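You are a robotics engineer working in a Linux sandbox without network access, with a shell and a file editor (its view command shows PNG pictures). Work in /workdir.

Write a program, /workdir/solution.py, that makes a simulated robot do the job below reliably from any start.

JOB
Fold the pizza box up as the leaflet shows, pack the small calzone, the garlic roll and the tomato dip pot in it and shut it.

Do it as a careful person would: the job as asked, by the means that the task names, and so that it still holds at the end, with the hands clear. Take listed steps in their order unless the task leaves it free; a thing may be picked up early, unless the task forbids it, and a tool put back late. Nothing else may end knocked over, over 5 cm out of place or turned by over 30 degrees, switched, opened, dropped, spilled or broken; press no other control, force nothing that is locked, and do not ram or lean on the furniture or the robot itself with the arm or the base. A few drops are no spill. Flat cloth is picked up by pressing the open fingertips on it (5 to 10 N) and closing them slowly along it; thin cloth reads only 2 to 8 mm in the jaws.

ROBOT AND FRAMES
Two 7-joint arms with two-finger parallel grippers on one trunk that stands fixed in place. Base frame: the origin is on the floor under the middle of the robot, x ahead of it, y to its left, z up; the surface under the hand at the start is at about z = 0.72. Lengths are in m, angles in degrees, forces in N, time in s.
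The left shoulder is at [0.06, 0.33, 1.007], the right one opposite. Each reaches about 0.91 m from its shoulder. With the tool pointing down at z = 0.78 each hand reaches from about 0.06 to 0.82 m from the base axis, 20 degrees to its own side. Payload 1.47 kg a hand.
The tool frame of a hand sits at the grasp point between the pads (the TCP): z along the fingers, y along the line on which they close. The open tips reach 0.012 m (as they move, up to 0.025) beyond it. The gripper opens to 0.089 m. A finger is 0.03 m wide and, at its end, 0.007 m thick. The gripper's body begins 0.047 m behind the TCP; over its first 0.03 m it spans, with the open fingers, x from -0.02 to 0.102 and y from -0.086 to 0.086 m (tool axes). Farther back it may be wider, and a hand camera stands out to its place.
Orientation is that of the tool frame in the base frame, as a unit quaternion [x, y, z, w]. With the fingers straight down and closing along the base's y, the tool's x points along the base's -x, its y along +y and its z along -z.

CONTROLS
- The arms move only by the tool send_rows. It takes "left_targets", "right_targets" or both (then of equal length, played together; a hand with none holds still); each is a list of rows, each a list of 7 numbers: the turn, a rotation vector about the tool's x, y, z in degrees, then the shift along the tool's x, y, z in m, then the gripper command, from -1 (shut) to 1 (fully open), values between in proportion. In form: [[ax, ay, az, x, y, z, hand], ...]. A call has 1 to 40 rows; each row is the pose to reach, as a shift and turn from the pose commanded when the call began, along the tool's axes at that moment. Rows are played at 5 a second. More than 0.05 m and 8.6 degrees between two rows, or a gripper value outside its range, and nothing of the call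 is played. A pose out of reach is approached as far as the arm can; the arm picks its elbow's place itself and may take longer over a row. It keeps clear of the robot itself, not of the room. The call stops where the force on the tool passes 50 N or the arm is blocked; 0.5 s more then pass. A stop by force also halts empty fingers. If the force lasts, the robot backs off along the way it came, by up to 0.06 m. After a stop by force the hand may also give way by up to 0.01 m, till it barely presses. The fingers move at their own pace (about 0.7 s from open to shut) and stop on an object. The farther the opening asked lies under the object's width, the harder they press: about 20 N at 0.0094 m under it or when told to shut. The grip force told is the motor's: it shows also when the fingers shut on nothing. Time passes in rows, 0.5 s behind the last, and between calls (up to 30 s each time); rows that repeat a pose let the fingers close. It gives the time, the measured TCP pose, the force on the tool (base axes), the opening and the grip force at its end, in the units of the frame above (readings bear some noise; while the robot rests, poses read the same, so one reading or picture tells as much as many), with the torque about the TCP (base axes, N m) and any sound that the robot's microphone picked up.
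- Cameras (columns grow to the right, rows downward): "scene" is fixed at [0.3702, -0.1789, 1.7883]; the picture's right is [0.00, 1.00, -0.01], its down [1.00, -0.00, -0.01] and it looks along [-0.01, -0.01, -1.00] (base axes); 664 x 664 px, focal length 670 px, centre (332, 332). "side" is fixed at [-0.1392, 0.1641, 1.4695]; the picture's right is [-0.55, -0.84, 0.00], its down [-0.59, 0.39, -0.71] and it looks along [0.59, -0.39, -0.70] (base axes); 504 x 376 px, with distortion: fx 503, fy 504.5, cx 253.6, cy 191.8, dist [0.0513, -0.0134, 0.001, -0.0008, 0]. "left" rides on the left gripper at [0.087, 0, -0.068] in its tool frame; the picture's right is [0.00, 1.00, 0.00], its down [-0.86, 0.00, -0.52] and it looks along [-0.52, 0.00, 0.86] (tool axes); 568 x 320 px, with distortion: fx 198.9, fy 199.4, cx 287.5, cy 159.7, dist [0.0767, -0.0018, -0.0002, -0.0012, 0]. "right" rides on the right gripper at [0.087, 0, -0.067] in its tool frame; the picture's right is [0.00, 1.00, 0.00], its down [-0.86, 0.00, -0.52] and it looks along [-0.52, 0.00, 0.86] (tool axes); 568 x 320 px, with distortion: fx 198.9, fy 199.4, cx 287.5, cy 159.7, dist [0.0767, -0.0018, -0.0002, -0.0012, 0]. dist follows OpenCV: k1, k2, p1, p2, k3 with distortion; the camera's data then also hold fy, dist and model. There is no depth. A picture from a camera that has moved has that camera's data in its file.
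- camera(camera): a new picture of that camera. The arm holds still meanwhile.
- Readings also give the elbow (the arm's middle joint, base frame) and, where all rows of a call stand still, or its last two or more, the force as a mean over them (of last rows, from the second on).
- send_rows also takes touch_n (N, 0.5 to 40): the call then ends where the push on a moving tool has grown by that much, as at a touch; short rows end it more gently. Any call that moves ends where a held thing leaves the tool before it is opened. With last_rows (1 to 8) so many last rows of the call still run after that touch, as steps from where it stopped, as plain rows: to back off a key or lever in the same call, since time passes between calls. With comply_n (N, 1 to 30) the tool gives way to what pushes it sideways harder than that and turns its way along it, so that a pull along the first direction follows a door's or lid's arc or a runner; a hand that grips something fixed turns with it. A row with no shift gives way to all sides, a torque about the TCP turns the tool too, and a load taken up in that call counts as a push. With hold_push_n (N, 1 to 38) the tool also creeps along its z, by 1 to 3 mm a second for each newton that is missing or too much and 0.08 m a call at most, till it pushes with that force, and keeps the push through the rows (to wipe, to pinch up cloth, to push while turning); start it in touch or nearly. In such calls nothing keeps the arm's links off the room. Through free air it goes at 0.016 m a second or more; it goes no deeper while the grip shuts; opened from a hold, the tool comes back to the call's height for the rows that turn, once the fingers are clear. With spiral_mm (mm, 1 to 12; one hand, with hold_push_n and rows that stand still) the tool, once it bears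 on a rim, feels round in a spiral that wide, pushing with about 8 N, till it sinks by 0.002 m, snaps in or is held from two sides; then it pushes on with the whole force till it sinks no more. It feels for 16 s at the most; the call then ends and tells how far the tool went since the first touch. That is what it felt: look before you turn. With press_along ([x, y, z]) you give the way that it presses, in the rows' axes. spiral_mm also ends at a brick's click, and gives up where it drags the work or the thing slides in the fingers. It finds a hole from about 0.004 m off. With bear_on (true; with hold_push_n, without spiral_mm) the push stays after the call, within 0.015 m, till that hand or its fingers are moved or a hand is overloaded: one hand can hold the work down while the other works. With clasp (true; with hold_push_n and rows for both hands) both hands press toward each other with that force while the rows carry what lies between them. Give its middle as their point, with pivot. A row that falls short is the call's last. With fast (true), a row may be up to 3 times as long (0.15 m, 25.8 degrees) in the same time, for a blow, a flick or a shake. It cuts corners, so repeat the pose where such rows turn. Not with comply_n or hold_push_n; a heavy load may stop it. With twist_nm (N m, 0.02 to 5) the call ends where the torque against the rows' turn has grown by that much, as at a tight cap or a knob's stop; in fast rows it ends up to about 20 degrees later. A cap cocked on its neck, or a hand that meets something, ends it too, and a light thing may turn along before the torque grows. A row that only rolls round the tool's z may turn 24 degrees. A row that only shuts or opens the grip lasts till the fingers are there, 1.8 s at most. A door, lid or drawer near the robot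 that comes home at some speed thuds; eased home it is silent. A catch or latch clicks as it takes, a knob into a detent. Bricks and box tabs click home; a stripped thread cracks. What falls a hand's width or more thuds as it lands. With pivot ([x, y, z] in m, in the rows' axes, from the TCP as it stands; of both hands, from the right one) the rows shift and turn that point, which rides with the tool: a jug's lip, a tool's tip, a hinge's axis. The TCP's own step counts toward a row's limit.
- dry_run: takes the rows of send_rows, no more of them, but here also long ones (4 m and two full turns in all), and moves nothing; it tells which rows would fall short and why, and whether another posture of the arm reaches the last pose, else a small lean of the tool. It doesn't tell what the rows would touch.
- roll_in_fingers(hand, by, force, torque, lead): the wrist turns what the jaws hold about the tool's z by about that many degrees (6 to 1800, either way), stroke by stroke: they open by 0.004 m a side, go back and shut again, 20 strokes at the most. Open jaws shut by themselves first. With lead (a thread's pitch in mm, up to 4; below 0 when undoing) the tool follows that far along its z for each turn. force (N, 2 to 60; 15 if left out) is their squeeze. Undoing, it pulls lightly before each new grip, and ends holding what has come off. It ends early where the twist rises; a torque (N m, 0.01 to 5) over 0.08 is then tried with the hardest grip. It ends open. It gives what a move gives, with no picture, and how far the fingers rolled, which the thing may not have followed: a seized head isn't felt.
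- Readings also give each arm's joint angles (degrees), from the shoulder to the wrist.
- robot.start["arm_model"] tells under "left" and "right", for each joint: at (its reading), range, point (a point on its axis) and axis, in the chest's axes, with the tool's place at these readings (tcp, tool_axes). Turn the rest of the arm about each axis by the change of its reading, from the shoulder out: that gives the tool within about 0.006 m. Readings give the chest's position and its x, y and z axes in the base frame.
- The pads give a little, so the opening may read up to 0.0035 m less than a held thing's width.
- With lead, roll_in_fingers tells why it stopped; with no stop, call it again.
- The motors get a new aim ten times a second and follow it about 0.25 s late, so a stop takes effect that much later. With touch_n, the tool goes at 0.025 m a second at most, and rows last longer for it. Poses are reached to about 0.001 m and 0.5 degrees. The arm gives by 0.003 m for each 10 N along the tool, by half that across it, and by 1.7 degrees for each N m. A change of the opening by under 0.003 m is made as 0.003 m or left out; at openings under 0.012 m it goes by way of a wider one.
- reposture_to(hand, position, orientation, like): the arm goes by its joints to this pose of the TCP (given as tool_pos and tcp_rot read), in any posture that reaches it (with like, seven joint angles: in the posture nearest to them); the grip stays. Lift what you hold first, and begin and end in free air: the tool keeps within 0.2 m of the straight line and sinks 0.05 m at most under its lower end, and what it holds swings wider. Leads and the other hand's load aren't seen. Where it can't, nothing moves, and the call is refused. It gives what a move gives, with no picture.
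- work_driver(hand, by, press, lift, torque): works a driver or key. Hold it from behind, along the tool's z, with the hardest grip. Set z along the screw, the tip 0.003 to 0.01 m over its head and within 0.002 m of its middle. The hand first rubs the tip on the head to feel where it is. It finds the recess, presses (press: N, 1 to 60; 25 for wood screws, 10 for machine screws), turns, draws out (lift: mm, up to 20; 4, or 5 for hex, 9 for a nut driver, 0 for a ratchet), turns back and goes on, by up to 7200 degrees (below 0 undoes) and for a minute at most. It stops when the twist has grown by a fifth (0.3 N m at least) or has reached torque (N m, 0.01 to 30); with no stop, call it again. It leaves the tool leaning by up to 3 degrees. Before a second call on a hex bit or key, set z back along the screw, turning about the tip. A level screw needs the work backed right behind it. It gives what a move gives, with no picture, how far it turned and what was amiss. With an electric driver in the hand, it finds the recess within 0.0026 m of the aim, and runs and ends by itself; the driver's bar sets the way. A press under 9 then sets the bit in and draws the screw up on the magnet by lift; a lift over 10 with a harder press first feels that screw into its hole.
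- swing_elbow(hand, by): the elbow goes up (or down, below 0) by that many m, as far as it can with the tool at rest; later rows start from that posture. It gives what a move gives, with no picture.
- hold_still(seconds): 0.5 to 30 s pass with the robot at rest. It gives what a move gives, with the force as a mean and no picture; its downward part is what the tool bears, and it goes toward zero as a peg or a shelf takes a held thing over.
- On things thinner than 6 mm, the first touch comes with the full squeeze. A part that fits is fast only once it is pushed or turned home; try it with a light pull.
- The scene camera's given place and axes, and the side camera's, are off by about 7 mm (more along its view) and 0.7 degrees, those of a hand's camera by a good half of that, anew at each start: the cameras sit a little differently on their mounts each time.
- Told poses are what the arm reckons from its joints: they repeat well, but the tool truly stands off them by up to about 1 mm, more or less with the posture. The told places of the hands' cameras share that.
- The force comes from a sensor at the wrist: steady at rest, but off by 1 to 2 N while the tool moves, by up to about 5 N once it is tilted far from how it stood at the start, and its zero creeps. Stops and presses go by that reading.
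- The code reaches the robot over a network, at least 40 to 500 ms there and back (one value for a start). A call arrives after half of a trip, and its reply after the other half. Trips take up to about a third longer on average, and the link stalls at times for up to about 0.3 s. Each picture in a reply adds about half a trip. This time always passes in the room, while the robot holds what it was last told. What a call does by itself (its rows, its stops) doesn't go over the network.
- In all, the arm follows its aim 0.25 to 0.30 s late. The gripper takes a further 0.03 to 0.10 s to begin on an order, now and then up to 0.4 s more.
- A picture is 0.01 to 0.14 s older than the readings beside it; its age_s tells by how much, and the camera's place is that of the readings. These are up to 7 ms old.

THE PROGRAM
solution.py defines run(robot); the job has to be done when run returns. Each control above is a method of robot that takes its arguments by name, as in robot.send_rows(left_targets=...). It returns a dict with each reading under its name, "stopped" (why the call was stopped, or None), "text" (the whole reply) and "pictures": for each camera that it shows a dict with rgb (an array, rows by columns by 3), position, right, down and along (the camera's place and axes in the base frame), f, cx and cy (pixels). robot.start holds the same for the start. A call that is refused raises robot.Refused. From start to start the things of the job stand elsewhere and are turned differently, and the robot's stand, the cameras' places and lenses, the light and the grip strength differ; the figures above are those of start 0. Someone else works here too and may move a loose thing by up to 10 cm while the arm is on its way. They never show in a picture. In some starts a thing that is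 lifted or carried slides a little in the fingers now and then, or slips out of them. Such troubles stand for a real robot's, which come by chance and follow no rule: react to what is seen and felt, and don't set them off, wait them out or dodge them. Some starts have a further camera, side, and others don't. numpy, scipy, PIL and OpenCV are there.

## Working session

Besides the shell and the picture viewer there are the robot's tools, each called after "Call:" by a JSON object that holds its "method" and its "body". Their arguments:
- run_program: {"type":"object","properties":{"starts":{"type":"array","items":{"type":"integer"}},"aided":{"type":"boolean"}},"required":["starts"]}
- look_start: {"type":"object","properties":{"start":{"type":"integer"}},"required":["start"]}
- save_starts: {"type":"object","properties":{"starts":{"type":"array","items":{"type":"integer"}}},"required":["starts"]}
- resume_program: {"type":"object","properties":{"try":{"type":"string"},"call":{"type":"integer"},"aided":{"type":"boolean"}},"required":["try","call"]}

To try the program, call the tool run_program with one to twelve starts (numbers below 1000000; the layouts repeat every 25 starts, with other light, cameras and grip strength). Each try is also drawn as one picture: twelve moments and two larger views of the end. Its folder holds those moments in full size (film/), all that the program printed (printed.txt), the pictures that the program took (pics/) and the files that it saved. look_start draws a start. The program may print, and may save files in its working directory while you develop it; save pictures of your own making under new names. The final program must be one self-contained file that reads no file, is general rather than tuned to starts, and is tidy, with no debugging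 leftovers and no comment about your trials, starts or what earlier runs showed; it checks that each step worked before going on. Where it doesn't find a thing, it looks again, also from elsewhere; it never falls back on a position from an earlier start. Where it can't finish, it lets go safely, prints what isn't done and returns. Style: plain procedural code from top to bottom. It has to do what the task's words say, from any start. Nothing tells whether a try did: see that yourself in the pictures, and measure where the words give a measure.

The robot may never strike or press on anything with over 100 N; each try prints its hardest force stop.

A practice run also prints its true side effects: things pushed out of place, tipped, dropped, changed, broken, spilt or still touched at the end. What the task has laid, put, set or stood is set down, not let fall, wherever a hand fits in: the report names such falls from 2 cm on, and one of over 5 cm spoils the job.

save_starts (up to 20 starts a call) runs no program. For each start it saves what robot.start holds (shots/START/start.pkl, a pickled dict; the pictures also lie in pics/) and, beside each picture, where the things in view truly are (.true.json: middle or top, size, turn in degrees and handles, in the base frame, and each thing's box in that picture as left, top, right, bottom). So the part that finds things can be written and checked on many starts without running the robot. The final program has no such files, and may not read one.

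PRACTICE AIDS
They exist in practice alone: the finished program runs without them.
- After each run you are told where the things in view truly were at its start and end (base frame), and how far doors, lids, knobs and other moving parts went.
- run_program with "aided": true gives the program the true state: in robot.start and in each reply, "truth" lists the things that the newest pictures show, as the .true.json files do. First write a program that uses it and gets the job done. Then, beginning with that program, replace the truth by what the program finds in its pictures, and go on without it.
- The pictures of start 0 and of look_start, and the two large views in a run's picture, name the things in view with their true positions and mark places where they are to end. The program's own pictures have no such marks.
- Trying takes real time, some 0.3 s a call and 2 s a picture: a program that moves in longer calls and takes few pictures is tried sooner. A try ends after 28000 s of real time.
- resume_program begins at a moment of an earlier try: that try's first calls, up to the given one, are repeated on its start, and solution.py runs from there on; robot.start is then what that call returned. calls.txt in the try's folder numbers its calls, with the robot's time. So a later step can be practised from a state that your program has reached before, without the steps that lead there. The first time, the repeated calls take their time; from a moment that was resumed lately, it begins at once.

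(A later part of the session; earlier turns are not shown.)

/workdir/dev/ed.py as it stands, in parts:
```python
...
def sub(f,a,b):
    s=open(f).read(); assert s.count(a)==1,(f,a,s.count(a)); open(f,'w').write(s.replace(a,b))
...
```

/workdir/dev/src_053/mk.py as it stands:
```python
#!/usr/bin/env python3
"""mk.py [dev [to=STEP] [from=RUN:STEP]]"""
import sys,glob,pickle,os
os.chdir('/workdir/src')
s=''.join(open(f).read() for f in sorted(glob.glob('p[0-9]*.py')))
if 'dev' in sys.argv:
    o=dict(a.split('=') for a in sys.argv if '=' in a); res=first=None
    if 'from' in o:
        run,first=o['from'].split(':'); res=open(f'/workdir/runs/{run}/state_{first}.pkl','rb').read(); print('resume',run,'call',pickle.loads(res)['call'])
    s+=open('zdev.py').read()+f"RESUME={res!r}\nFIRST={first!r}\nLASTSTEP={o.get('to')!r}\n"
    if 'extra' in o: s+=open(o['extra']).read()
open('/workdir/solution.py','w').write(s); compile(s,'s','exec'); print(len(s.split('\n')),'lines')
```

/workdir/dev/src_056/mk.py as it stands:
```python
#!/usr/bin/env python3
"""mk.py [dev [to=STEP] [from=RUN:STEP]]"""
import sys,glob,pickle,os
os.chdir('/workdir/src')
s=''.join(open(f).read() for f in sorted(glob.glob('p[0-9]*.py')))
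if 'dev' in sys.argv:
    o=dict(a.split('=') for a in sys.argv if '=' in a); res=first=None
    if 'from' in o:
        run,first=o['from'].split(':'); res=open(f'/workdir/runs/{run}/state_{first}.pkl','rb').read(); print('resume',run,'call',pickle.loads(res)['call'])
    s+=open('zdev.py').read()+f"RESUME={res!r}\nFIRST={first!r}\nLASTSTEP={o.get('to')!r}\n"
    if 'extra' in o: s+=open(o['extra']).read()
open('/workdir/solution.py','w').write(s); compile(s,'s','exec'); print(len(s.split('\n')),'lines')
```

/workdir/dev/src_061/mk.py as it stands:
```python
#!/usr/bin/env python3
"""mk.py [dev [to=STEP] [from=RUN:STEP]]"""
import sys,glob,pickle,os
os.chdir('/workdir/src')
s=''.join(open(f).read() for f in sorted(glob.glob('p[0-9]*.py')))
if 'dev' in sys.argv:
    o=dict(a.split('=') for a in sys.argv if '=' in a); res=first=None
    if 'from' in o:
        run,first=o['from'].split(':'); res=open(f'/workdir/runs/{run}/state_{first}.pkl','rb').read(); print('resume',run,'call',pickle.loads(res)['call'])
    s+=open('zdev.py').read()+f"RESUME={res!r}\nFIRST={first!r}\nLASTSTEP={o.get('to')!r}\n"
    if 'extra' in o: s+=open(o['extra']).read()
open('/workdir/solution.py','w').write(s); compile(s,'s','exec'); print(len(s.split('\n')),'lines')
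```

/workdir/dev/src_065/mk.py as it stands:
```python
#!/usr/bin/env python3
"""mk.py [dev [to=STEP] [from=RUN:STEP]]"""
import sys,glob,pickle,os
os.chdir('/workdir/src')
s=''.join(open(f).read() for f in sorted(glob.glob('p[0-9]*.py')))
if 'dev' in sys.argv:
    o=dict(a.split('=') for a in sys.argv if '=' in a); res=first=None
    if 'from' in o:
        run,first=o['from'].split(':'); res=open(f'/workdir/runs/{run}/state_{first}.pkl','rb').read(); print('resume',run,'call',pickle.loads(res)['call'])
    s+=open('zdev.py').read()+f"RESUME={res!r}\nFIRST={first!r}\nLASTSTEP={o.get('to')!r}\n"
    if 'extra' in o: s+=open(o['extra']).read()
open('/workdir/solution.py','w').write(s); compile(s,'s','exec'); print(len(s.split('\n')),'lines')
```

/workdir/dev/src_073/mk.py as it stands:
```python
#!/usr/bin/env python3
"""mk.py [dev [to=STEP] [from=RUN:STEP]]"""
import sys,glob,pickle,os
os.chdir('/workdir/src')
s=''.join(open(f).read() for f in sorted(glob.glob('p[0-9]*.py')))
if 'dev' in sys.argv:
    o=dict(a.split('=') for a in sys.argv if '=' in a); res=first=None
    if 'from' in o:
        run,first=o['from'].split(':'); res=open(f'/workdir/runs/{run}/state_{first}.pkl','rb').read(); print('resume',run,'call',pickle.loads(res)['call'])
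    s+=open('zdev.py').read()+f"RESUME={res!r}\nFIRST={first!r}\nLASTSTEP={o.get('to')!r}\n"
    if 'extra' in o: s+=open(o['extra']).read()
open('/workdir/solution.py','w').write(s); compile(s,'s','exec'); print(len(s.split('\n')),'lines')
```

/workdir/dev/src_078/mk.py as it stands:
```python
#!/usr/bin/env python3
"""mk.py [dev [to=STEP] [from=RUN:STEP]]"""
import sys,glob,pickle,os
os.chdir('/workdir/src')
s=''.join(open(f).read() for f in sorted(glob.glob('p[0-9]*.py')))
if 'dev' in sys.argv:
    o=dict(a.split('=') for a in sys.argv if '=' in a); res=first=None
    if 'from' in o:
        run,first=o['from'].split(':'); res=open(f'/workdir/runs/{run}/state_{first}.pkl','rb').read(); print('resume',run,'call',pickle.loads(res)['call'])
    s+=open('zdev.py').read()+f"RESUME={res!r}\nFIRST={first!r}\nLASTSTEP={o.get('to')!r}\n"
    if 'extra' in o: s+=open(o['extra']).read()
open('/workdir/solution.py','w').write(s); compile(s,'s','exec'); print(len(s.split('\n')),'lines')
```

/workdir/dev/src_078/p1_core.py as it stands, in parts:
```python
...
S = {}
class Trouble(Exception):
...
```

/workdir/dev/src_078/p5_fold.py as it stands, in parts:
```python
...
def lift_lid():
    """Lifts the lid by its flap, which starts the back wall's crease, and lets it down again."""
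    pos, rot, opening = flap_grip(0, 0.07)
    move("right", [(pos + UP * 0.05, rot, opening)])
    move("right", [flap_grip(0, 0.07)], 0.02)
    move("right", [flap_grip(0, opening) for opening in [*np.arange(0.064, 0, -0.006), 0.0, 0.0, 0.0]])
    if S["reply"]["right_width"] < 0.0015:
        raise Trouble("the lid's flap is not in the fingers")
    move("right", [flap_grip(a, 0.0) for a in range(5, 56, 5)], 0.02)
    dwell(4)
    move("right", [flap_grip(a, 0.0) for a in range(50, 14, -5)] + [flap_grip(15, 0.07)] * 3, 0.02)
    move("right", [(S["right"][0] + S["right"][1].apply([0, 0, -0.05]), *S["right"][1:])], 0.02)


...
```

Call:
{"method": "resume_program", "body": {"try": "080_start8311", "call": 600, "aided": true}}

```text
start 8311: the program ran to its end; ended at 1251 s after 47 calls; force stops 0; side effects: pizza box is still touched; picture: runs/083_start8311/film.png
truly, at the start (base frame, m): pizza box middle [0.407, -0.069, 0.721], turned -169.0 degrees; small calzone middle [0.385, 0.292, 0.748], turned 78.0 degrees; pizza box inside top [0.407, -0.07, 0.723], turned -169.0 degrees; garlic roll middle [0.502, 0.266, 0.748], turned -102.0 degrees; tomato dip pot middle [0.582, 0.248, 0.748], turned 78.0 degrees; pizza box left side middle [0.53, -0.044, 0.721], turned to 0.0 degrees (shut 90.0, open 0.0); pizza box left front ear middle [0.504, 0.086, 0.721], turned to -0.0 degrees (shut 90.0, open 0.0); serving board middle [0.468, 0.273, 0.726], turned 78.0 degrees; pizza box left back ear middle [0.555, -0.172, 0.721], turned to 0.0 degrees (shut 90.0, open 0.0); folded red t-shirt middle [0.38, 0.542, 0.751], turned -89.0 degrees; box leaflet middle [0.806, -0.065, 0.853], turned -92.0 degrees; pizza box front wall middle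 [0.381, 0.059, 0.721], turned to -0.0 degrees (shut 90.0, open 0.0); folded red t-shirt middle [0.388, 0.547, 0.73], turned -91.0 degrees; pizza box wall top middle [0.376, 0.086, 0.721], turned to 0.0 degrees (shut 90.0, open 0.0); pizza box back wall middle [0.433, -0.197, 0.721], turned to -0.0 degrees (shut 90.0, open 0.0); pizza box inner wall middle [0.371, 0.113, 0.721], turned to 0.0 degrees (shut 90.0, open 0.0)
truly, at the end (base frame, m): pizza box middle [0.438, 0.06, 0.721], turned 179.0 degrees; small calzone middle [0.385, 0.292, 0.748], turned 78.0 degrees; pizza box inside top [0.438, 0.058, 0.723], turned 179.0 degrees; garlic roll middle [0.502, 0.266, 0.748], turned -102.0 degrees; tomato dip pot middle [0.582, 0.248, 0.748], turned 78.0 degrees; pizza box lid flap middle [0.435, -0.308, 0.738], turned to 59.0 degrees (shut 90.0, open 0.0); pizza box inner wall middle [0.439, 0.16, 0.746], turned to 91.3 degrees (shut 90.0, open 0.0); pizza box wall top middle [0.439, 0.164, 0.77], turned to 87.8 degrees (shut 90.0, open 0.0); pizza box front wall middle [0.439, 0.167, 0.746], turned to 89.4 degrees (shut 90.0, open 0.0); pizza box lid middle [0.436, -0.196, 0.721], turned to -0.0 degrees (shut 90.0, open 0.0); pizza box right side middle [0.337, 0.061, 0.746], turned to 89.8 degrees (shut 90.0, open 0.0); pizza box left side middle [0.54, 0.059, 0.746], turned to 89.8 degrees (shut 90.0, open 0.0); pizza box right lid wing middle [0.342, -0.199, 0.74], turned to 98.3 degrees (shut 90.0, open 0.0); pizza box left lid wing middle [0.531, -0.2, 0.74], turned to 96.4 degrees (shut 90.0, open 0.0); pizza box right back ear middle [0.363, -0.043, 0.746], turned to 88.3 degrees (shut 90.0, open 0.0); pizza box left back ear middle [0.512, -0.046, 0.746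], turned to 86.6 degrees (shut 90.0, open 0.0)
truly, parts that move: pizza box left side turns from 90 (shut) to 0 (open) degrees: 0 at the start, 0 to 89.9 on the way, 89.8 at the end; pizza box left front ear turns from 90 (shut) to 0 (open) degrees: -0 at the start, -0 to -0 on the way, -0 at the end; pizza box left back ear turns from 90 (shut) to 0 (open) degrees: 0 at the start, 0 to 86.7 on the way, 86.6 at the end; pizza box front wall turns from 90 (shut) to 0 (open) degrees: -0 at the start, -0 to 89.4 on the way, 89.4 at the end; pizza box wall top turns from 90 (shut) to 0 (open) degrees: 0 at the start, 0 to 87.9 on the way, 87.8 at the end; pizza box back wall turns from 90 (shut) to 0 (open) degrees: -0 at the start, -0 to -0 on the way, 0 at the end; pizza box inner wall turns from 90 (shut) to 0 (open) degrees: 0 at the start, 0 to 91.3 on the way, 91.3 at the end; pizza box right side turns from 90 (shut) to 0 (open) degrees: 89.9 at the start, 89.8 to 89.9 on the way, 89.8 at the end
```

```bash
cd /workdir; grep GRIP runs/083_start8311/log.txt
```

```text
606 GRIP A 0.0033 18.8 101
608 GRIP A 0.0044 3.3 98
610 GRIP A 0.0044 4.4 98
612 GRIP A 0.0048 4.1 96
614 GRIP A 0.0044 3.8 97
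616 GRIP A 0.0048 3.0 97
618 GRIP A 0.0044 3.7 98
620 GRIP B 0.0029 19.4 101
622 GRIP B 0.0029 19.7 101
624 GRIP B 0.0029 19.3 101
626 GRIP B 0.0033 19.1 101
628 GRIP B 0.0033 19.0 101
630 GRIP B 0.0029 19.3 101
632 GRIP B 0.0029 18.9 101
634 GRIP C 0.0029 19.0 101
636 GRIP C 0.0029 19.1 101
638 GRIP C 0.0029 18.9 101
640 GRIP C 0.0029 19.4 101
642 GRIP C 0.0029 19.4 101
644 GRIP C 0.0029 19.3 101
646 GRIP C 0.0029 19.2 101
```

```bash
cd /workdir/src; python3 - <<'E'
exec(open('/workdir/dev/ed.py').read())
sub('p5_fold.py','''[*np.arange(0.064, 0, -0.006), 0.0, 0.0, 0.0]])
    if S["reply"]["right_width"] < 0.0015:
        raise Trouble("the lid's flap is not in the fingers")''','''[*np.arange(0.064, 0.015, -0.006), 0.0, 0.0, 0.0]])
    if not 0.0015 < S["reply"]["right_width"] < 0.006 or S["reply"]["right_finger_force"] < 9:
        raise Trouble("the lid's flap is not firmly in the fingers")''')
E
sed -n '/^def lift_lid/,/^def push_back/p' p5_fold.py; cat p6_food.py
```

```text
def lift_lid():
    """Lifts the lid by its flap, which starts the back wall's crease, and lets it down again."""
    pos, rot, opening = flap_grip(0, 0.07)
    move("right", [(pos + UP * 0.05, rot, opening)])
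    move("right", [flap_grip(0, 0.07)], 0.02)
    move("right", [flap_grip(0, opening) for opening in [*np.arange(0.064, 0.015, -0.006), 0.0, 0.0, 0.0]])
    if not 0.0015 < S["reply"]["right_width"] < 0.006 or S["reply"]["right_finger_force"] < 9:
        raise Trouble("the lid's flap is not firmly in the fingers")
    move("right", [flap_grip(a, 0.0) for a in range(5, 56, 5)], 0.02)
    dwell(4)
    move("right", [flap_grip(a, 0.0) for a in range(50, 14, -5)] + [flap_grip(15, 0.07)] * 3, 0.02)
    move("right", [(S["right"][0] + S["right"][1].apply([0, 0, -0.05]), *S["right"][1:])], 0.02)


def push_back_wall_up():


# ---------------------------------------------------------------- the food

FOODS = {"calzone": 0.048, "garlic roll": 0.046, "dip pot": 0.049}  # the opening that holds each without a dent
CALZONE_LENGTH = 0.114
FOOD_WIDTH = 0.054
FOOD_HEIGHT = 0.032
BOARD_HEIGHT = 0.012
CARRY_HEIGHT = 0.06
LOOSE = 0.062
CELL = 0.002


def food_colours(view, grid, name):
    """Maps (0 to 1) of where a view shows the pot's white lid or the baked food's gold.
    The card looks more golden in the sun than in the shade, so gold is told from it at several levels."""
    rgb, (shade, brightness) = sample(view, slopes(view, grid)), view["light"]
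    if name == "dip pot":
        white = likeness(view, rgb)[..., WHITE] * (rgb[..., 1] > 1.15 * brightness)
        return [cv2.morphologyEx(white.astype(np.float32), cv2.MORPH_CLOSE, np.ones((5, 5), np.uint8))]
    over_red, over_blue = np.moveaxis(tint(rgb) - shade, -1, 0)
    bright = (over_red > -0.45) & (rgb[..., 1] > 0.6 * brightness)
    return [np.clip((over_blue - level) / 0.05, 0, 1) * bright for level in (0.29, 0.34, 0.39, 0.44)]


def food_outline(name, yaw, grown=0.0):
    """A disc, or the calzone's half moon, on a patch of cells."""
    x, y = np.meshgrid(*[np.arange(-40, 41) * CELL] * 2, indexing="ij")
    if name != "calzone":
        return np.hypot(x, y) < FOOD_WIDTH / 2 + grown
    c, s, _ = flat(yaw)
    along, across = c * x + s * y, c * y - s * x + FOOD_WIDTH / 2
    return (np.hypot(along / (CALZONE_LENGTH / 2 + grown), across / (FOOD_WIDTH + grown)) < 1) & (across > -grown)


def other_foods(name):
    """The middles of discs, each as wide as a food, that cover the other foods."""
    return [place[:2] + flat(place[2])[:2] * along for other, place in S["food"].items() if other != name
            for along in ((-0.03, -0.015, 0, 0.015, 0.03) if other == "calzone" else [0])]


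def spot_food(view, name, around, reach, support):
    """The best match for a food within `reach` of a point: (score, x, y, turn)."""
    xs, ys = (middle + np.arange(-reach - 0.08, reach + 0.08, CELL) for middle in around)
    grid = table_grid(xs, ys, support + FOOD_HEIGHT * (1 if name == "dip pot" else 0.45))
    colours = np.array(food_colours(view, grid, name), np.float32)
    for point in other_foods(name):
        colours[:, np.linalg.norm(grid[..., :2] - point, axis=-1) < FOOD_WIDTH / 2] = 0
    on_table = np.outer(xs > S["edge"], ys < S["wall"] + TABLE_LENGTH)[40:-40, 40:-40]
    best = -1.0, 0, 0, 0
    for yaw in range(0, 360, 4) if name == "calzone" else [0]:
        inside, ring = food_outline(name, yaw), food_outline(name, yaw, 0.011) & ~food_outline(name, yaw, 0.003)
        pattern = (inside / inside.sum() - 1.3 * ring / ring.sum()).astype(np.float32)
        for colour in colours:
            scores = cv2.GaussianBlur(cv2.matchTemplate(colour, pattern, cv2.TM_CCORR), (0, 0), 1) * on_table
            i, j = np.unravel_index(scores.argmax(), scores.shape)
            best = max(best, (float(scores[i, j]), xs[i + 40], ys[j + 40], yaw))
    return best


def box_place(place):
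    return to_box([*place[:2], 0])[:2]


def in_box(place, margin=0.0):
    return np.abs(box_place(place)).max() < 0.103 + margin


def support_under(view, place):
    """The height of what a food stands on: the box's floor, the table or the serving board."""
    if in_box(place):
        return CARD
    ring = np.array([[[*place[:2], TABLE_Z] + flat(a) * r for a in range(0, 360, 10)] for r in (0.03, 0.035)])
    return 0.0 if likeness(view, sample(view, slopes(view, ring)))[..., TABLE].mean() > 0.1 else BOARD_HEIGHT


def look_down_at(place, height=0.17):
    """Takes a picture with the left hand's camera from nearly straight above a place."""
    travel("left", (np.array([place[0] - 0.035, place[1], TABLE_Z + height]), hand_turn(0), FULL_OPEN))
    if height > 0.2:
        elbow_up("left")
    return look("left")[0]


def look_closely(name, place):
    """Looks from low down until the best match lies under the camera; returns its score and (x, y, turn, support)."""
    for _ in range(3):
        view, last = look_down_at(place), place
        score, *place, _ = spot_food(view, name, last, 0.11, BOARD_HEIGHT)
        if score < 0.45 or np.linalg.norm(np.subtract(place, last)) < 0.03:
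            break
    support = support_under(view, place)
    score, *found = spot_food(view, name, last, 0.11, support)
    return score, np.array([*found, support])


def find_food(name):
    """Finds a food from above, wherever it is, and notes its place.
    Tells whether it shows its whole outline, as it does when it lies flat."""
    places = [S["box"][:2] + by for by in ([0.05, 0.25], [0.2, 0.2], [-0.08, 0.22], [0.05, 0.36], [0, 0.03])]
    if name in S["food"]:
        places.insert(0, S["food"][name][:2])
    best = 0.45, None
    for place in places:
        rough = spot_food(look_down_at(place, 0.28), name, place, 0.2, BOARD_HEIGHT)
        if rough[0] > 0.2:
            best = max(best, look_closely(name, rough[1:3]), key=lambda match: match[0])
        if best[0] > 0.62:
            break
    if best[1] is None:
        raise Trouble(f"the {name} was not found")
    S["food"][name] = best[1]
    return best[0] > (0.74 if name == "calzone" else 0.62)


def stands_on_edge(place):
    """Tells whether the garlic roll shows a narrow outline, and notes the heading of its long side."""
    grid = table_grid(*(middle + np.arange(-20, 21) * CELL for middle in place[:2]), place[3] + FOOD_HEIGHT / 2)
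    spreads = [np.linalg.eigh(np.cov(grid[..., :2].reshape(-1, 2).T, aweights=gold.ravel() + 1e-9))
               for gold in food_colours(look_down_at(place), grid, "garlic roll")]
    (short, long), axes = min(spreads, key=lambda spread: spread[0][1] / spread[0][0])
    place[2] = heading_of(axes[:, 1])
    return long > 1.5 * short


def follow_box(name):
    """Finds the box anew. The foods that lie in it, other than the one named, have gone along with it."""
    locate()
    before, S["food box"] = S["food box"], S["box"]
    for other, place in S["food"].items():
        inside = box_turn(before).inv().apply([*(place[:2] - before[:2]), 0])
        if other != name and np.abs(inside).max() < 0.103:
            place[:3] = *to_base(inside)[:2], place[2] + S["box"][2] - before[2]


def look_into_box(name):
    """Notes anew where the foods in the box lie, other than the one named."""
    for other, place in S["food"].items():
        if other != name and in_box(place):
            score, *found = spot_food(look_down_at(place), other, place[:2], 0.06, CARD)
            if score > 0.62:
                place[:3] = found


def choose_grip(name):
    """The heading and the opening that leave the fingers room beside the box's walls and the other foods."""
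    place, yaw = S["food"][name][:2], S["food"][name][2]
    walls = [to_base(flat(a) * 0.103 / np.abs(flat(a)).max())[:2] for a in range(0, 360, 2)]
    def room(heading, opening):
        fingers = np.array([place + flat(heading + 90)[:2] * side * out + flat(heading)[:2] * along
                            for side in (-1, 1) for out in (0.03, opening / 2 + 0.007)
                            for along in (-HALF_FINGER, 0, HALF_FINGER)])
        return min(np.linalg.norm(fingers - point, axis=1).min() - gap
                   for points, gap in ((walls, 0.014), (other_foods(name), 0.028)) for point in points)
    for opening in (FULL_OPEN, 0.078, 0.068):
        heading = max([wrap(2 * yaw) / 2] if name == "calzone" else range(-90, 90, 10),
                      key=lambda heading: min(room(heading, opening), 0.025) - 0.00005 * abs(heading))
        if room(heading, opening) > 0:
            return heading, opening
    return None


def food_pose(place, z, heading, opening):
    """The upright left hand, its fingertips at height z."""
    return np.array([*place[:2], TABLE_Z + z + tip_length(opening)]), hand_turn(heading), opening


def nudge(start, stroke, z):
    """Lowers the shut fingertips to height z beside a food, or onto its rim, and pushes it along."""
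    heading = wrap(2 * heading_of(stroke) + 180) / 2
    travel("left", food_pose(start, 0.08, heading, 0.0), 0.12)
    if move("left", [food_pose(start, z, heading, 0.0)], 0.002, touch_n=2):
        z = tip_place("left")[2]
    move("left", [food_pose(start + stroke, z, heading, 0.0)], 0.002, touch_n=5)
    move("left", [(S["left"][0] - unit(stroke) * 0.004 + UP * 0.01, *S["left"][1:])], 0.005)


def free_food(name, tip_way):
    """Makes a food ready to be gripped: it is pushed off a wall or off its neighbour,
    or, if it stands on its edge, tipped over to one side (`tip_way` 1 or -1)."""
    *place, yaw, support = S["food"][name]
    place = np.array([*place, 0])
    x, y = box_place(place)
    outward = box_turn().apply([0, np.sign(y), 0] if abs(y) > abs(x) else [np.sign(x), 0, 0])
    if in_box(place):
        nudge(place + outward * min(0.038, 0.0875 - max(abs(x), abs(y))), outward * -0.04, 0.016)
    elif in_box(place, 0.07) and S["box"][1] > S["lane"] - 0.07:
        drag_tray(outward * -0.04, -0.072 * np.sign(x))
        follow_box(name)
    elif tip_way:
        way = flat(yaw + 90 * tip_way)
        nudge(place - way * 0.04, way * 0.08, support + 0.042)
    else:
        nearest = min(other_foods(name), key=lambda point: np.linalg.norm(point - place[:2]))
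        way = unit(place - [*nearest, 0])
        nudge(place - way * 0.02, way * 0.035, support + 0.015)


def feel_support(place, heading, z):
    """Lowers the fingertips from height z in small steps; returns the height at which they meet something."""
    rest = force("left")
    while z > -0.002 and (force("left") - rest)[2] < 1:
        z -= 0.0006
        move("left", [food_pose(place, z, heading, LOOSE)] * 2)
    return z + 0.0003 * (force("left") - rest)[2]


def holds_food():
    return S["reply"]["left_finger_force"] > 1.0


def grip_food(name, heading, opening):
    """Shuts the fingers on a food in small steps, low down. Tells whether they hold it."""
    place = S["food"][name]
    travel("left", food_pose(place, 0.08, heading, opening), 0.12)
    score, *found = spot_food(look("left")[0], name, place[:2], 0.11, place[3])
    if score > 0.45 and np.linalg.norm(found[:2] - place[:2]) > 0.018:
        raise Trouble(f"the {name} has moved")
    z = place[3] + 0.003
    if move("left", [food_pose(place, z, heading, opening)], 0.004, touch_n=3):
        z = tip_place("left")[2] + 0.003
    if z > place[3] + 0.018:
        return False
    move("left", [food_pose(place, z, heading, LOOSE)[:2] + (opening,)] + [food_pose(place, z, heading, LOOSE)] * 3)
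    if name == "calzone":  # its rim is thin
        z = feel_support(place, heading, z)
    pos, rot, _ = food_pose(place, z, heading, FOODS[name])
    widths = np.linspace(LOOSE, FOODS[name], int((LOOSE - FOODS[name]) / 0.0031) + 1)
    move("left", [(pos, rot, width) for width in np.repeat(widths, 4)])
    S["carrying"] = holds_food()
    return S["carrying"]


def carry_to(name, spot):
    """Carries the food just over the front wall and lowers it to the box's floor, where the fingers are to lie
    across the calzone or along a diagonal. Tells whether it stayed in the fingers.
    If the spot proves to be taken, the food is carried back."""
    def lifted():
        return shifted("left", UP * (CARRY_HEIGHT - tip_place("left")[2]))
    back = food_pose(S["food"][name], CARRY_HEIGHT, heading_of(S["left"][1].apply([1, 0, 0])), FOODS[name])
    for _ in range(2):
        follow_box(name)
        place, heading = to_base([*spot, 0]), S["box"][2] - 45 * np.sign(spot[0])
        move("left", [lifted()] * 2 + [food_pose(place, CARRY_HEIGHT, heading, FOODS[name])] * 2, 0.025)
        held = holds_food()
        lower_food()
        if tip_place("left")[2] < 0.022 or not held:
            return held
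    move("left", [lifted(), back], 0.025)
    raise Trouble(f"the {name}'s spot is not free")


def lower_food():
    move("left", [shifted("left", UP * (CARD - tip_place("left")[2]))], 0.004, touch_n=3)


def release_food():
    """Lowers whatever the left fingers hold until it stands, opens them and draws them up."""
    carrying, S["carrying"] = S["carrying"], False
    if carrying and tip_place("left")[2] > 0.022:
        lower_food()
    if S["left"][2] > FOOD_WIDTH / 2:
        opening = max(S["left"][2], LOOSE + 0.005)
        move("left", [shifted("left", np.zeros(3), opening)] * 3 + [shifted("left", UP * 0.04, opening)], 0.01)


def free_spot(name, side):
    """The first spot of the box's floor that the other foods leave free."""
    spots = [(0, -0.042)] if name == "calzone" else [(x * side, y) for y in (0.039, -0.039) for x in (0.039, -0.039)]
    return max(spots, key=lambda spot: min(0.066, *(np.linalg.norm(box_place(p) - spot) for p in other_foods(name))))


def pack(name, side):
    """The step has worked when the food has been set down and is then seen at its spot.
    One that has fallen into the box and lies flat where the fingers cannot get at it may stay there."""
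    put, missed, nudges = False, np.inf, 0
    for attempt in range(12):
        try:
            whole, on_edge = find_food(name), False
            follow_box(name)
            if attempt and not put:
                on_edge = name == "garlic roll" and not in_box(S["food"][name]) and stands_on_edge(S["food"][name])
                look_into_box(name)
            place, spot, grip = S["food"][name][:2].copy(), free_spot(name, side), choose_grip(name)
            if (put and np.linalg.norm(box_place(place) - spot) < 0.014) or (whole and in_box(place) and nudges > 2):
                return
            put, askew = False, (on_edge and nudges < 5) or (not whole and nudges < 2)
            if not grip or askew or np.linalg.norm(place - missed) < 0.008:
                free_food(name, (-1) ** nudges if grip and (on_edge or name == "calzone") else 0)
                missed, nudges = np.inf, nudges + 1
            elif grip_food(name, *grip):
                put = carry_to(name, spot)
                S["food"][name][:2] = S["left"][0][:2]
            else:
                missed = place
        except Trouble as trouble:
            print("Starting the step again:", trouble)
        release_food()
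    raise Trouble(f"the {name} could not be packed")


def pack_food():
    S["food box"] = S["box"]
    for name in FOODS:
        find_food(name)
    side = 1 if S["food"]["garlic roll"][0] > S["food"]["dip pot"][0] else -1
    for name in FOODS:
        pack(name, side)
```

```bash
cd /workdir/src; ./mk.py; cp ../solution.py ../dev/solution_084.py; awk 'length>120' ../solution.py | wc -l; grep -cE "truth|pickle|open\(" ../solution.py; diff ../dev/solution_080.py ../solution.py
```

```text
1539 lines
0
0
1049,1051c1049,1051
<     move("right", [flap_grip(0, opening) for opening in [*np.arange(0.064, 0, -0.006), 0.0, 0.0, 0.0]])
<     if S["reply"]["right_width"] < 0.0015:
<         raise Trouble("the lid's flap is not in the fingers")
---
>     move("right", [flap_grip(0, opening) for opening in [*np.arange(0.064, 0.015, -0.006), 0.0, 0.0, 0.0]])
>     if not 0.0015 < S["reply"]["right_width"] < 0.006 or S["reply"]["right_finger_force"] < 9:
>         raise Trouble("the lid's flap is not firmly in the fingers")
```

Call:
{"method": "run_program", "body": {"starts": [9001,9102,9203,9305,9409]}}

```text
start 9001: the program ran to its end; ended at 1532 s after 793 calls; force stops 0; side effects: none; picture: runs/084_start9001/film.png
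truly, at the start (base frame, m): pizza box middle [0.381, -0.164, 0.721], turned -145.0 degrees; small calzone middle [0.366, 0.174, 0.748], turned 90.0 degrees; pizza box inside top [0.382, -0.165, 0.723], turned -145.0 degrees; garlic roll middle [0.486, 0.175, 0.748], turned -90.0 degrees; tomato dip pot middle [0.568, 0.175, 0.748], turned 90.0 degrees; serving board middle [0.451, 0.175, 0.726], turned 90.0 degrees; folded red t-shirt middle [0.379, 0.442, 0.751], turned -89.0 degrees; folded red t-shirt middle [0.388, 0.447, 0.73], turned -91.0 degrees; pizza box left front ear middle [0.409, 0.017, 0.721], turned to -0.0 degrees (shut 90.0, open 0.0); pizza box back wall middle [0.455, -0.271, 0.721], turned to -0.0 degrees (shut 90.0, open 0.0); pizza box left side middle [0.484, -0.092, 0.721], turned to 0.0 degrees (shut 90.0, open 0.0); pizza box left back ear middle [0.558, -0.2, 0.721], turned to 0.0 degrees (shut 90.0, open 0.0); pizza box right side middle [0.277, -0.235, 0.721], turned to 0.0 degrees (shut 90.0, open 0.0); pizza box right back ear middle [0.351, -0.342, 0.721], turned to 0.0 degrees (shut 90.0, open 0.0); pizza box front wall middle [0.306, -0.056, 0.721], turned to -0.0 degrees (shut 90.0, open 0.0); pizza box wall top middle [0.291, -0.033, 0.721], turned to 0.0 degrees (shut 90.0, open 0.0)
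truly, at the end (base frame, m): pizza box middle [0.438, -0.038, 0.721], turned 180.0 degrees; small calzone middle [0.436, -0.083, 0.739], turned 90.0 degrees; pizza box inside top [0.438, -0.04, 0.723], turned 180.0 degrees; garlic roll middle [0.398, 0.001, 0.739], turned -45.0 degrees; tomato dip pot middle [0.475, -0.001, 0.739], turned 45.0 degrees; pizza box wall top middle [0.438, 0.066, 0.77], turned to 87.2 degrees (shut 90.0, open 0.0); serving board middle [0.451, 0.175, 0.726], turned 90.0 degrees; pizza box front wall middle [0.438, 0.069, 0.746], turned to 89.4 degrees (shut 90.0, open 0.0); pizza box left front ear middle [0.51, 0.065, 0.746], turned to 89.6 degrees (shut 90.0, open 0.0); pizza box inner wall middle [0.438, 0.062, 0.746], turned to 92.0 degrees (shut 90.0, open 0.0); pizza box lid flap middle [0.438, 0.057, 0.747], turned to 86.5 degrees (shut 90.0, open 0.0); pizza box right front ear middle [0.366, 0.066, 0.746], turned to 89.6 degrees (shut 90.0, open 0.0); pizza box lid middle [0.437, -0.045, 0.768], turned to 93.2 degrees (shut 90.0, open 0.0); pizza box left lid wing middle [0.533, -0.042, 0.749], turned to 95.6 degrees (shut 90.0, open 0.0); pizza box left side middle [0.539, -0.038, 0.746], turned to 89.9 degrees (shut 90.0, open 0.0); pizza box right lid wing middle [0.343, -0.042, 0.749], turned to 98.0 degrees (shut 90.0, open 0.0)
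truly, parts that move: pizza box left front ear turns from 90 (shut) to 0 (open) degrees: -0 at the start, -71.1 to 149.6 on the way, 89.6 at the end; pizza box back wall turns from 90 (shut) to 0 (open) degrees: -0 at the start, -0.1 to 90.5 on the way, 87.4 at the end; pizza box left side turns from 90 (shut) to 0 (open) degrees: 0 at the start, 0 to 158.5 on the way, 89.9 at the end; pizza box left back ear turns from 90 (shut) to 0 (open) degrees: 0 at the start, -71.1 to 148.6 on the way, 89.4 at the end; pizza box right side turns from 90 (shut) to 0 (open) degrees: 0 at the start, 0 to 158.9 on the way, 89.9 at the end; pizza box right back ear turns from 90 (shut) to 0 (open) degrees: 0 at the start, -72.6 to 149.8 on the way, 89.4 at the end; pizza box front wall turns from 90 (shut) to 0 (open) degrees: -0 at the start, -0 to 90.6 on the way, 89.4 at the end; pizza box wall top turns from 90 (shut) to 0 (open) degrees: 0 at the start, 0 to 98.2 on the way, 87.2 at the end
The box is folded, packed and shut.

start 9102: the program ran to its end; ended at 1334 s after 741 calls; force stops 1, the hardest at 50 N; side effects: none; picture: runs/084_start9102/film.png
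truly, at the start (base frame, m): pizza box middle [0.329, -0.142, 0.721], turned 176.0 degrees; small calzone middle [0.5, 0.206, 0.748], turned -73.0 degrees; pizza box inside top [0.329, -0.144, 0.723], turned 176.0 degrees; garlic roll middle [0.385, 0.171, 0.748], turned 107.0 degrees; tomato dip pot middle [0.307, 0.147, 0.748], turned -73.0 degrees; serving board middle [0.419, 0.181, 0.726], turned -73.0 degrees; pizza box left side middle [0.454, -0.151, 0.721], turned to 0.0 degrees (shut 90.0, open 0.0); pizza box left back ear middle [0.445, -0.281, 0.721], turned to 0.0 degrees (shut 90.0, open 0.0); pizza box left front ear middle [0.464, -0.019, 0.721], turned to -0.0 degrees (shut 90.0, open 0.0); pizza box back wall middle [0.32, -0.273, 0.721], turned to -0.0 degrees (shut 90.0, open 0.0); pizza box inner wall middle [0.342, 0.043, 0.721], turned to 0.0 degrees (shut 90.0, open 0.0); folded red t-shirt middle [0.379, 0.442, 0.751], turned -89.0 degrees; pizza box front wall middle [0.338, -0.012, 0.721], turned to -0.0 degrees (shut 90.0, open 0.0); pizza box wall top middle [0.34, 0.016, 0.721], turned to 0.0 degrees (shut 90.0, open 0.0); folded red t-shirt middle [0.388, 0.447, 0.73], turned -91.0 degrees; box leaflet middle [0.809, -0.06, 0.853], turned -99.0 degrees
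truly, at the end (base frame, m): pizza box middle [0.436, -0.036, 0.721], turned -180.0 degrees; small calzone middle [0.434, -0.079, 0.739], turned -90.0 degrees; pizza box inside top [0.436, -0.038, 0.723], turned -180.0 degrees; garlic roll middle [0.474, 0.005, 0.739], turned 62.0 degrees; tomato dip pot middle [0.396, 0.003, 0.739], turned -8.0 degrees; pizza box wall top middle [0.435, 0.067, 0.77], turned to 88.1 degrees (shut 90.0, open 0.0); serving board middle [0.419, 0.181, 0.726], turned -73.0 degrees; pizza box front wall middle [0.435, 0.071, 0.746], turned to 89.4 degrees (shut 90.0, open 0.0); pizza box left front ear middle [0.508, 0.068, 0.746], turned to 89.6 degrees (shut 90.0, open 0.0); pizza box lid flap middle [0.435, 0.059, 0.749], turned to 86.9 degrees (shut 90.0, open 0.0); pizza box inner wall middle [0.435, 0.064, 0.746], turned to 91.1 degrees (shut 90.0, open 0.0); pizza box right front ear middle [0.363, 0.067, 0.746], turned to 89.6 degrees (shut 90.0, open 0.0); pizza box lid middle [0.436, -0.043, 0.769], turned to 92.7 degrees (shut 90.0, open 0.0); pizza box left lid wing middle [0.531, -0.04, 0.75], turned to 96.2 degrees (shut 90.0, open 0.0); pizza box left side middle [0.537, -0.036, 0.746], turned to 89.9 degrees (shut 90.0, open 0.0); pizza box right lid wing middle [0.341, -0.04, 0.75], turned to 98.1 degrees (shut 90.0, open 0.0)
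truly, parts that move: pizza box left side turns from 90 (shut) to 0 (open) degrees: 0 at the start, 0 to 158.3 on the way, 89.9 at the end; pizza box left back ear turns from 90 (shut) to 0 (open) degrees: 0 at the start, -70.6 to 149.9 on the way, 89.4 at the end; pizza box left front ear turns from 90 (shut) to 0 (open) degrees: -0 at the start, -70.7 to 150 on the way, 89.6 at the end; pizza box back wall turns from 90 (shut) to 0 (open) degrees: -0 at the start, -0.1 to 90.5 on the way, 87.4 at the end; pizza box inner wall turns from 90 (shut) to 0 (open) degrees: 0 at the start, 0 to 109 on the way, 91.1 at the end; pizza box front wall turns from 90 (shut) to 0 (open) degrees: -0 at the start, -0 to 90.6 on the way, 89.4 at the end; pizza box wall top turns from 90 (shut) to 0 (open) degrees: 0 at the start, 0 to 97.8 on the way, 88.1 at the end; pizza box right side turns from 90 (shut) to 0 (open) degrees: 0 at the start, 0 to 158.6 on the way, 89.9 at the end
Starting the step again: a move was cut short: stopped in row 2 (right hand): the force on the tool passed its limit at 50 N (the readings are from after the stop); the commanded pose is now the measured one
The box is folded, packed and shut.

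start 9203: the program ran to its end; ended at 1076 s after 708 calls; force stops 0; side effects: none; picture: runs/084_start9203/film.png
truly, at the start (base frame, m): pizza box middle [0.468, -0.197, 0.721], turned 173.0 degrees; small calzone middle [0.567, 0.119, 0.748], turned -108.0 degrees; pizza box inside top [0.468, -0.198, 0.723], turned 173.0 degrees; garlic roll middle [0.453, 0.155, 0.748], turned 72.0 degrees; tomato dip pot middle [0.374, 0.18, 0.748], turned -108.0 degrees; pizza box right side middle [0.344, -0.182, 0.721], turned to 0.0 degrees (shut 90.0, open 0.0); serving board middle [0.486, 0.145, 0.726], turned -108.0 degrees; pizza box front wall middle [0.484, -0.067, 0.721], turned to -0.0 degrees (shut 90.0, open 0.0); pizza box right front ear middle [0.36, -0.05, 0.721], turned to -0.0 degrees (shut 90.0, open 0.0); pizza box wall top middle [0.487, -0.039, 0.721], turned to -0.0 degrees (shut 90.0, open 0.0); pizza box back wall middle [0.453, -0.326, 0.721], turned to 0.0 degrees (shut 90.0, open 0.0); pizza box inner wall middle [0.491, -0.013, 0.721], turned to 0.0 degrees (shut 90.0, open 0.0); pizza box left side middle [0.593, -0.212, 0.721], turned to 0.0 degrees (shut 90.0, open 0.0); pizza box right back ear middle [0.328, -0.311, 0.721], turned to 0.0 degrees (shut 90.0, open 0.0); pizza box left front ear middle [0.609, -0.08, 0.721], turned to -0.0 degrees (shut 90.0, open 0.0); pizza box left back ear middle [0.577, -0.341, 0.721], turned to 0.0 degrees (shut 90.0, open 0.0)
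truly, at the end (base frame, m): pizza box middle [0.438, -0.064, 0.721], turned -179.0 degrees; small calzone middle [0.438, -0.108, 0.739], turned -88.0 degrees; pizza box inside top [0.438, -0.066, 0.723], turned -179.0 degrees; garlic roll middle [0.476, -0.024, 0.739], turned 28.0 degrees; tomato dip pot middle [0.397, -0.027, 0.739], turned -62.0 degrees; pizza box wall top middle [0.437, 0.039, 0.77], turned to 87.7 degrees (shut 90.0, open 0.0); serving board middle [0.486, 0.145, 0.726], turned -108.0 degrees; pizza box front wall middle [0.437, 0.043, 0.746], turned to 89.4 degrees (shut 90.0, open 0.0); pizza box left front ear middle [0.509, 0.04, 0.746], turned to 89.6 degrees (shut 90.0, open 0.0); pizza box inner wall middle [0.437, 0.035, 0.746], turned to 91.5 degrees (shut 90.0, open 0.0); pizza box lid flap middle [0.437, 0.031, 0.747], turned to 86.3 degrees (shut 90.0, open 0.0); pizza box right front ear middle [0.365, 0.038, 0.746], turned to 89.6 degrees (shut 90.0, open 0.0); pizza box lid middle [0.438, -0.071, 0.768], turned to 93.4 degrees (shut 90.0, open 0.0); pizza box left lid wing middle [0.533, -0.067, 0.749], turned to 95.8 degrees (shut 90.0, open 0.0); pizza box left side middle [0.54, -0.063, 0.746], turned to 89.9 degrees (shut 90.0, open 0.0); pizza box right lid wing middle [0.344, -0.069, 0.749], turned to 98.3 degrees (shut 90.0, open 0.0)
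truly, parts that move: pizza box right side turns from 90 (shut) to 0 (open) degrees: 0 at the start, 0 to 158.6 on the way, 89.9 at the end; pizza box front wall turns from 90 (shut) to 0 (open) degrees: -0 at the start, -0 to 90.6 on the way, 89.4 at the end; pizza box right front ear turns from 90 (shut) to 0 (open) degrees: -0 at the start, -71.6 to 150 on the way, 89.6 at the end; pizza box wall top turns from 90 (shut) to 0 (open) degrees: -0 at the start, -0 to 98.1 on the way, 87.7 at the end; pizza box back wall turns from 90 (shut) to 0 (open) degrees: 0 at the start, -0.1 to 90.5 on the way, 87.5 at the end; pizza box inner wall turns from 90 (shut) to 0 (open) degrees: 0 at the start, 0 to 109.1 on the way, 91.5 at the end; pizza box left side turns from 90 (shut) to 0 (open) degrees: 0 at the start, 0 to 157.7 on the way, 89.9 at the end; pizza box right back ear turns from 90 (shut) to 0 (open) degrees: 0 at the start, -71.6 to 149.7 on the way, 89.4 at the end
The box is folded, packed and shut.

start 9305: the program ran to its end; ended at 1348 s after 854 calls; force stops 0; side effects: none; picture: runs/084_start9305/film.png
truly, at the start (base frame, m): pizza box middle [0.377, -0.135, 0.721], turned -162.0 degrees; small calzone middle [0.433, 0.199, 0.748], turned -107.0 degrees; pizza box inside top [0.377, -0.136, 0.723], turned -162.0 degrees; garlic roll middle [0.318, 0.233, 0.748], turned 73.0 degrees; tomato dip pot middle [0.239, 0.257, 0.748], turned -107.0 degrees; serving board middle [0.351, 0.223, 0.726], turned -107.0 degrees; pizza box left side middle [0.496, -0.095, 0.721], turned to 0.0 degrees (shut 90.0, open 0.0); pizza box back wall middle [0.418, -0.259, 0.721], turned to 0.0 degrees (shut 90.0, open 0.0); pizza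 box left back ear middle [0.537, -0.219, 0.721], turned to 0.0 degrees (shut 90.0, open 0.0); folded red t-shirt middle [0.379, 0.492, 0.751], turned -89.0 degrees; box leaflet middle [0.696, -0.1, 0.853], turned -83.0 degrees; pizza box right side middle [0.258, -0.174, 0.721], turned to 0.0 degrees (shut 90.0, open 0.0); pizza box front wall middle [0.335, -0.011, 0.721], turned to -0.0 degrees (shut 90.0, open 0.0); pizza box right back ear middle [0.299, -0.298, 0.721], turned to 0.0 degrees (shut 90.0, open 0.0); folded red t-shirt middle [0.388, 0.497, 0.73], turned -91.0 degrees; pizza box left front ear middle [0.454, 0.031, 0.721], turned to -0.0 degrees (shut 90.0, open 0.0)
truly, at the end (base frame, m): pizza box middle [0.438, 0.014, 0.721], turned -180.0 degrees; small calzone middle [0.435, -0.029, 0.739], turned -90.0 degrees; pizza box inside top [0.438, 0.013, 0.723], turned -180.0 degrees; garlic roll middle [0.477, 0.055, 0.739], turned 29.0 degrees; tomato dip pot middle [0.399, 0.052, 0.739], turned -61.0 degrees; pizza box wall top middle [0.438, 0.118, 0.77], turned to 87.9 degrees (shut 90.0, open 0.0); pizza box front wall middle [0.438, 0.121, 0.746], turned to 89.4 degrees (shut 90.0, open 0.0); pizza box left front ear middle [0.51, 0.118, 0.746], turned to 89.6 degrees (shut 90.0, open 0.0); pizza box inner wall middle [0.438, 0.114, 0.746], turned to 91.3 degrees (shut 90.0, open 0.0); pizza box lid flap middle [0.438, 0.11, 0.748], turned to 86.6 degrees (shut 90.0, open 0.0); serving board middle [0.352, 0.223, 0.726], turned -107.0 degrees; pizza box right front ear middle [0.365, 0.117, 0.746], turned to 89.6 degrees (shut 90.0, open 0.0); pizza box lid middle [0.438, 0.007, 0.769], turned to 93.1 degrees (shut 90.0, open 0.0); pizza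 box left lid wing middle [0.534, 0.011, 0.75], turned to 95.4 degrees (shut 90.0, open 0.0); pizza box left side middle [0.54, 0.015, 0.746], turned to 89.9 degrees (shut 90.0, open 0.0); pizza box right lid wing middle [0.344, 0.01, 0.75], turned to 97.2 degrees (shut 90.0, open 0.0)
truly, parts that move: pizza box left side turns from 90 (shut) to 0 (open) degrees: 0 at the start, 0 to 158.1 on the way, 89.9 at the end; pizza box back wall turns from 90 (shut) to 0 (open) degrees: 0 at the start, -0.1 to 90.5 on the way, 87.4 at the end; pizza box left back ear turns from 90 (shut) to 0 (open) degrees: 0 at the start, -69.9 to 150.9 on the way, 89.4 at the end; pizza box right side turns from 90 (shut) to 0 (open) degrees: 0 at the start, 0 to 158.6 on the way, 89.9 at the end; pizza box front wall turns from 90 (shut) to 0 (open) degrees: -0 at the start, -0.1 to 90.6 on the way, 89.4 at the end; pizza box right back ear turns from 90 (shut) to 0 (open) degrees: 0 at the start, -71.3 to 151.5 on the way, 89.4 at the end; pizza box left front ear turns from 90 (shut) to 0 (open) degrees: -0 at the start, -70 to 149.3 on the way, 89.6 at the end; pizza box left lid wing turns from 90 (shut) to 0 (open) degrees: 0 at the start, 0 to 160.8 on the way, 95.4 at the end
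The box is folded, packed and shut.

start 9409: the program ran to its end; ended at 1396 s after 830 calls; force stops 0; side effects: none; picture: runs/084_start9409/film.png
truly, at the start (base frame, m): pizza box middle [0.331, -0.115, 0.721], turned -178.0 degrees; small calzone middle [0.464, 0.232, 0.748], turned -77.0 degrees; pizza box inside top [0.331, -0.117, 0.723], turned -178.0 degrees; garlic roll middle [0.347, 0.206, 0.748], turned 103.0 degrees; tomato dip pot middle [0.267, 0.187, 0.748], turned -77.0 degrees; serving board middle [0.381, 0.214, 0.726], turned -77.0 degrees; pizza box left side middle [0.457, -0.11, 0.721], turned to 0.0 degrees (shut 90.0, open 0.0); folded red t-shirt middle [0.38, 0.492, 0.751], turned -89.0 degrees; pizza box left front ear middle [0.452, 0.022, 0.721], turned to -0.0 degrees (shut 90.0, open 0.0); folded red t-shirt middle [0.388, 0.497, 0.73], turned -91.0 degrees; pizza box left back ear middle [0.461, -0.24, 0.721], turned to 0.0 degrees (shut 90.0, open 0.0); pizza box inner wall middle [0.324, 0.07, 0.721], turned to 0.0 degrees (shut 90.0, open 0.0); pizza box front wall middle [0.326, 0.016, 0.721], turned to -0.0 degrees (shut 90.0, open 0.0); box leaflet middle [0.728, -0.175, 0.853], turned -106.0 degrees; pizza box wall top middle [0.325, 0.043, 0.721], turned to 0.0 degrees (shut 90.0, open 0.0); pizza box back wall middle [0.336, -0.246, 0.721], turned to -0.0 degrees (shut 90.0, open 0.0)
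truly, at the end (base frame, m): pizza box middle [0.435, 0.016, 0.721], turned -180.0 degrees; small calzone middle [0.435, -0.027, 0.739], turned -89.0 degrees; pizza box inside top [0.435, 0.014, 0.723], turned -180.0 degrees; garlic roll middle [0.474, 0.057, 0.739], turned 58.0 degrees; tomato dip pot middle [0.396, 0.053, 0.739], turned -32.0 degrees; pizza box wall top middle [0.435, 0.119, 0.77], turned to 87.5 degrees (shut 90.0, open 0.0); pizza box left front ear middle [0.507, 0.12, 0.746], turned to 89.6 degrees (shut 90.0, open 0.0); pizza box front wall middle [0.435, 0.122, 0.746], turned to 89.4 degrees (shut 90.0, open 0.0); pizza box lid flap middle [0.435, 0.111, 0.75], turned to 87.0 degrees (shut 90.0, open 0.0); pizza box inner wall middle [0.435, 0.115, 0.746], turned to 91.7 degrees (shut 90.0, open 0.0); serving board middle [0.381, 0.214, 0.726], turned -77.0 degrees; pizza box right front ear middle [0.362, 0.119, 0.746], turned to 89.6 degrees (shut 90.0, open 0.0); pizza box lid middle [0.435, 0.009, 0.769], turned to 92.6 degrees (shut 90.0, open 0.0); pizza box left lid wing middle [0.531, 0.012, 0.751], turned to 95.7 degrees (shut 90.0, open 0.0); pizza box left side middle [0.537, 0.016, 0.746], turned to 89.9 degrees (shut 90.0, open 0.0); pizza box right lid wing middle [0.341, 0.011, 0.751], turned to 96.4 degrees (shut 90.0, open 0.0)
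truly, parts that move: pizza box left side turns from 90 (shut) to 0 (open) degrees: 0 at the start, 0 to 158.4 on the way, 89.9 at the end; pizza box left front ear turns from 90 (shut) to 0 (open) degrees: -0 at the start, -70.9 to 149.8 on the way, 89.6 at the end; pizza box left back ear turns from 90 (shut) to 0 (open) degrees: 0 at the start, -70.9 to 154 on the way, 89.4 at the end; pizza box inner wall turns from 90 (shut) to 0 (open) degrees: 0 at the start, 0 to 109 on the way, 91.7 at the end; pizza box front wall turns from 90 (shut) to 0 (open) degrees: -0 at the start, -0 to 90.6 on the way, 89.4 at the end; pizza box wall top turns from 90 (shut) to 0 (open) degrees: 0 at the start, 0 to 98.2 on the way, 87.5 at the end; pizza box back wall turns from 90 (shut) to 0 (open) degrees: -0 at the start, -0.1 to 90.5 on the way, 87.4 at the end; pizza box left lid wing turns from 90 (shut) to 0 (open) degrees: 0 at the start, 0 to 161 on the way, 95.7 at the end
The box is folded, packed and shut.
```

```bash
cd /workdir; grep -n -i -E "stop|limit" runs/084_start9102/calls.txt | head; cat runs/084_start9102/printed.txt | cut -c1-200; for s in 9001 9102 9203 9305 9409; do ls runs/084_start$s/film | tail -3 | tr '\n' ' '; echo; done
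```

```text
Starting the step again: a move was cut short: stopped in row 2 (right hand): the force on the tool passed its limit at 50 N (the readings are from after the stop); the commanded pose is now the measu
The box is folded, packed and shut.
09_1372s.png 10_1418s.png 11_1532s.png 
09_1162s.png 10_1295s.png 11_1334s.png 
09_929s.png 10_974s.png 11_1076s.png 
09_1203s.png 10_1244s.png 11_1348s.png 
09_1252s.png 10_1293s.png 11_1396s.png 
```

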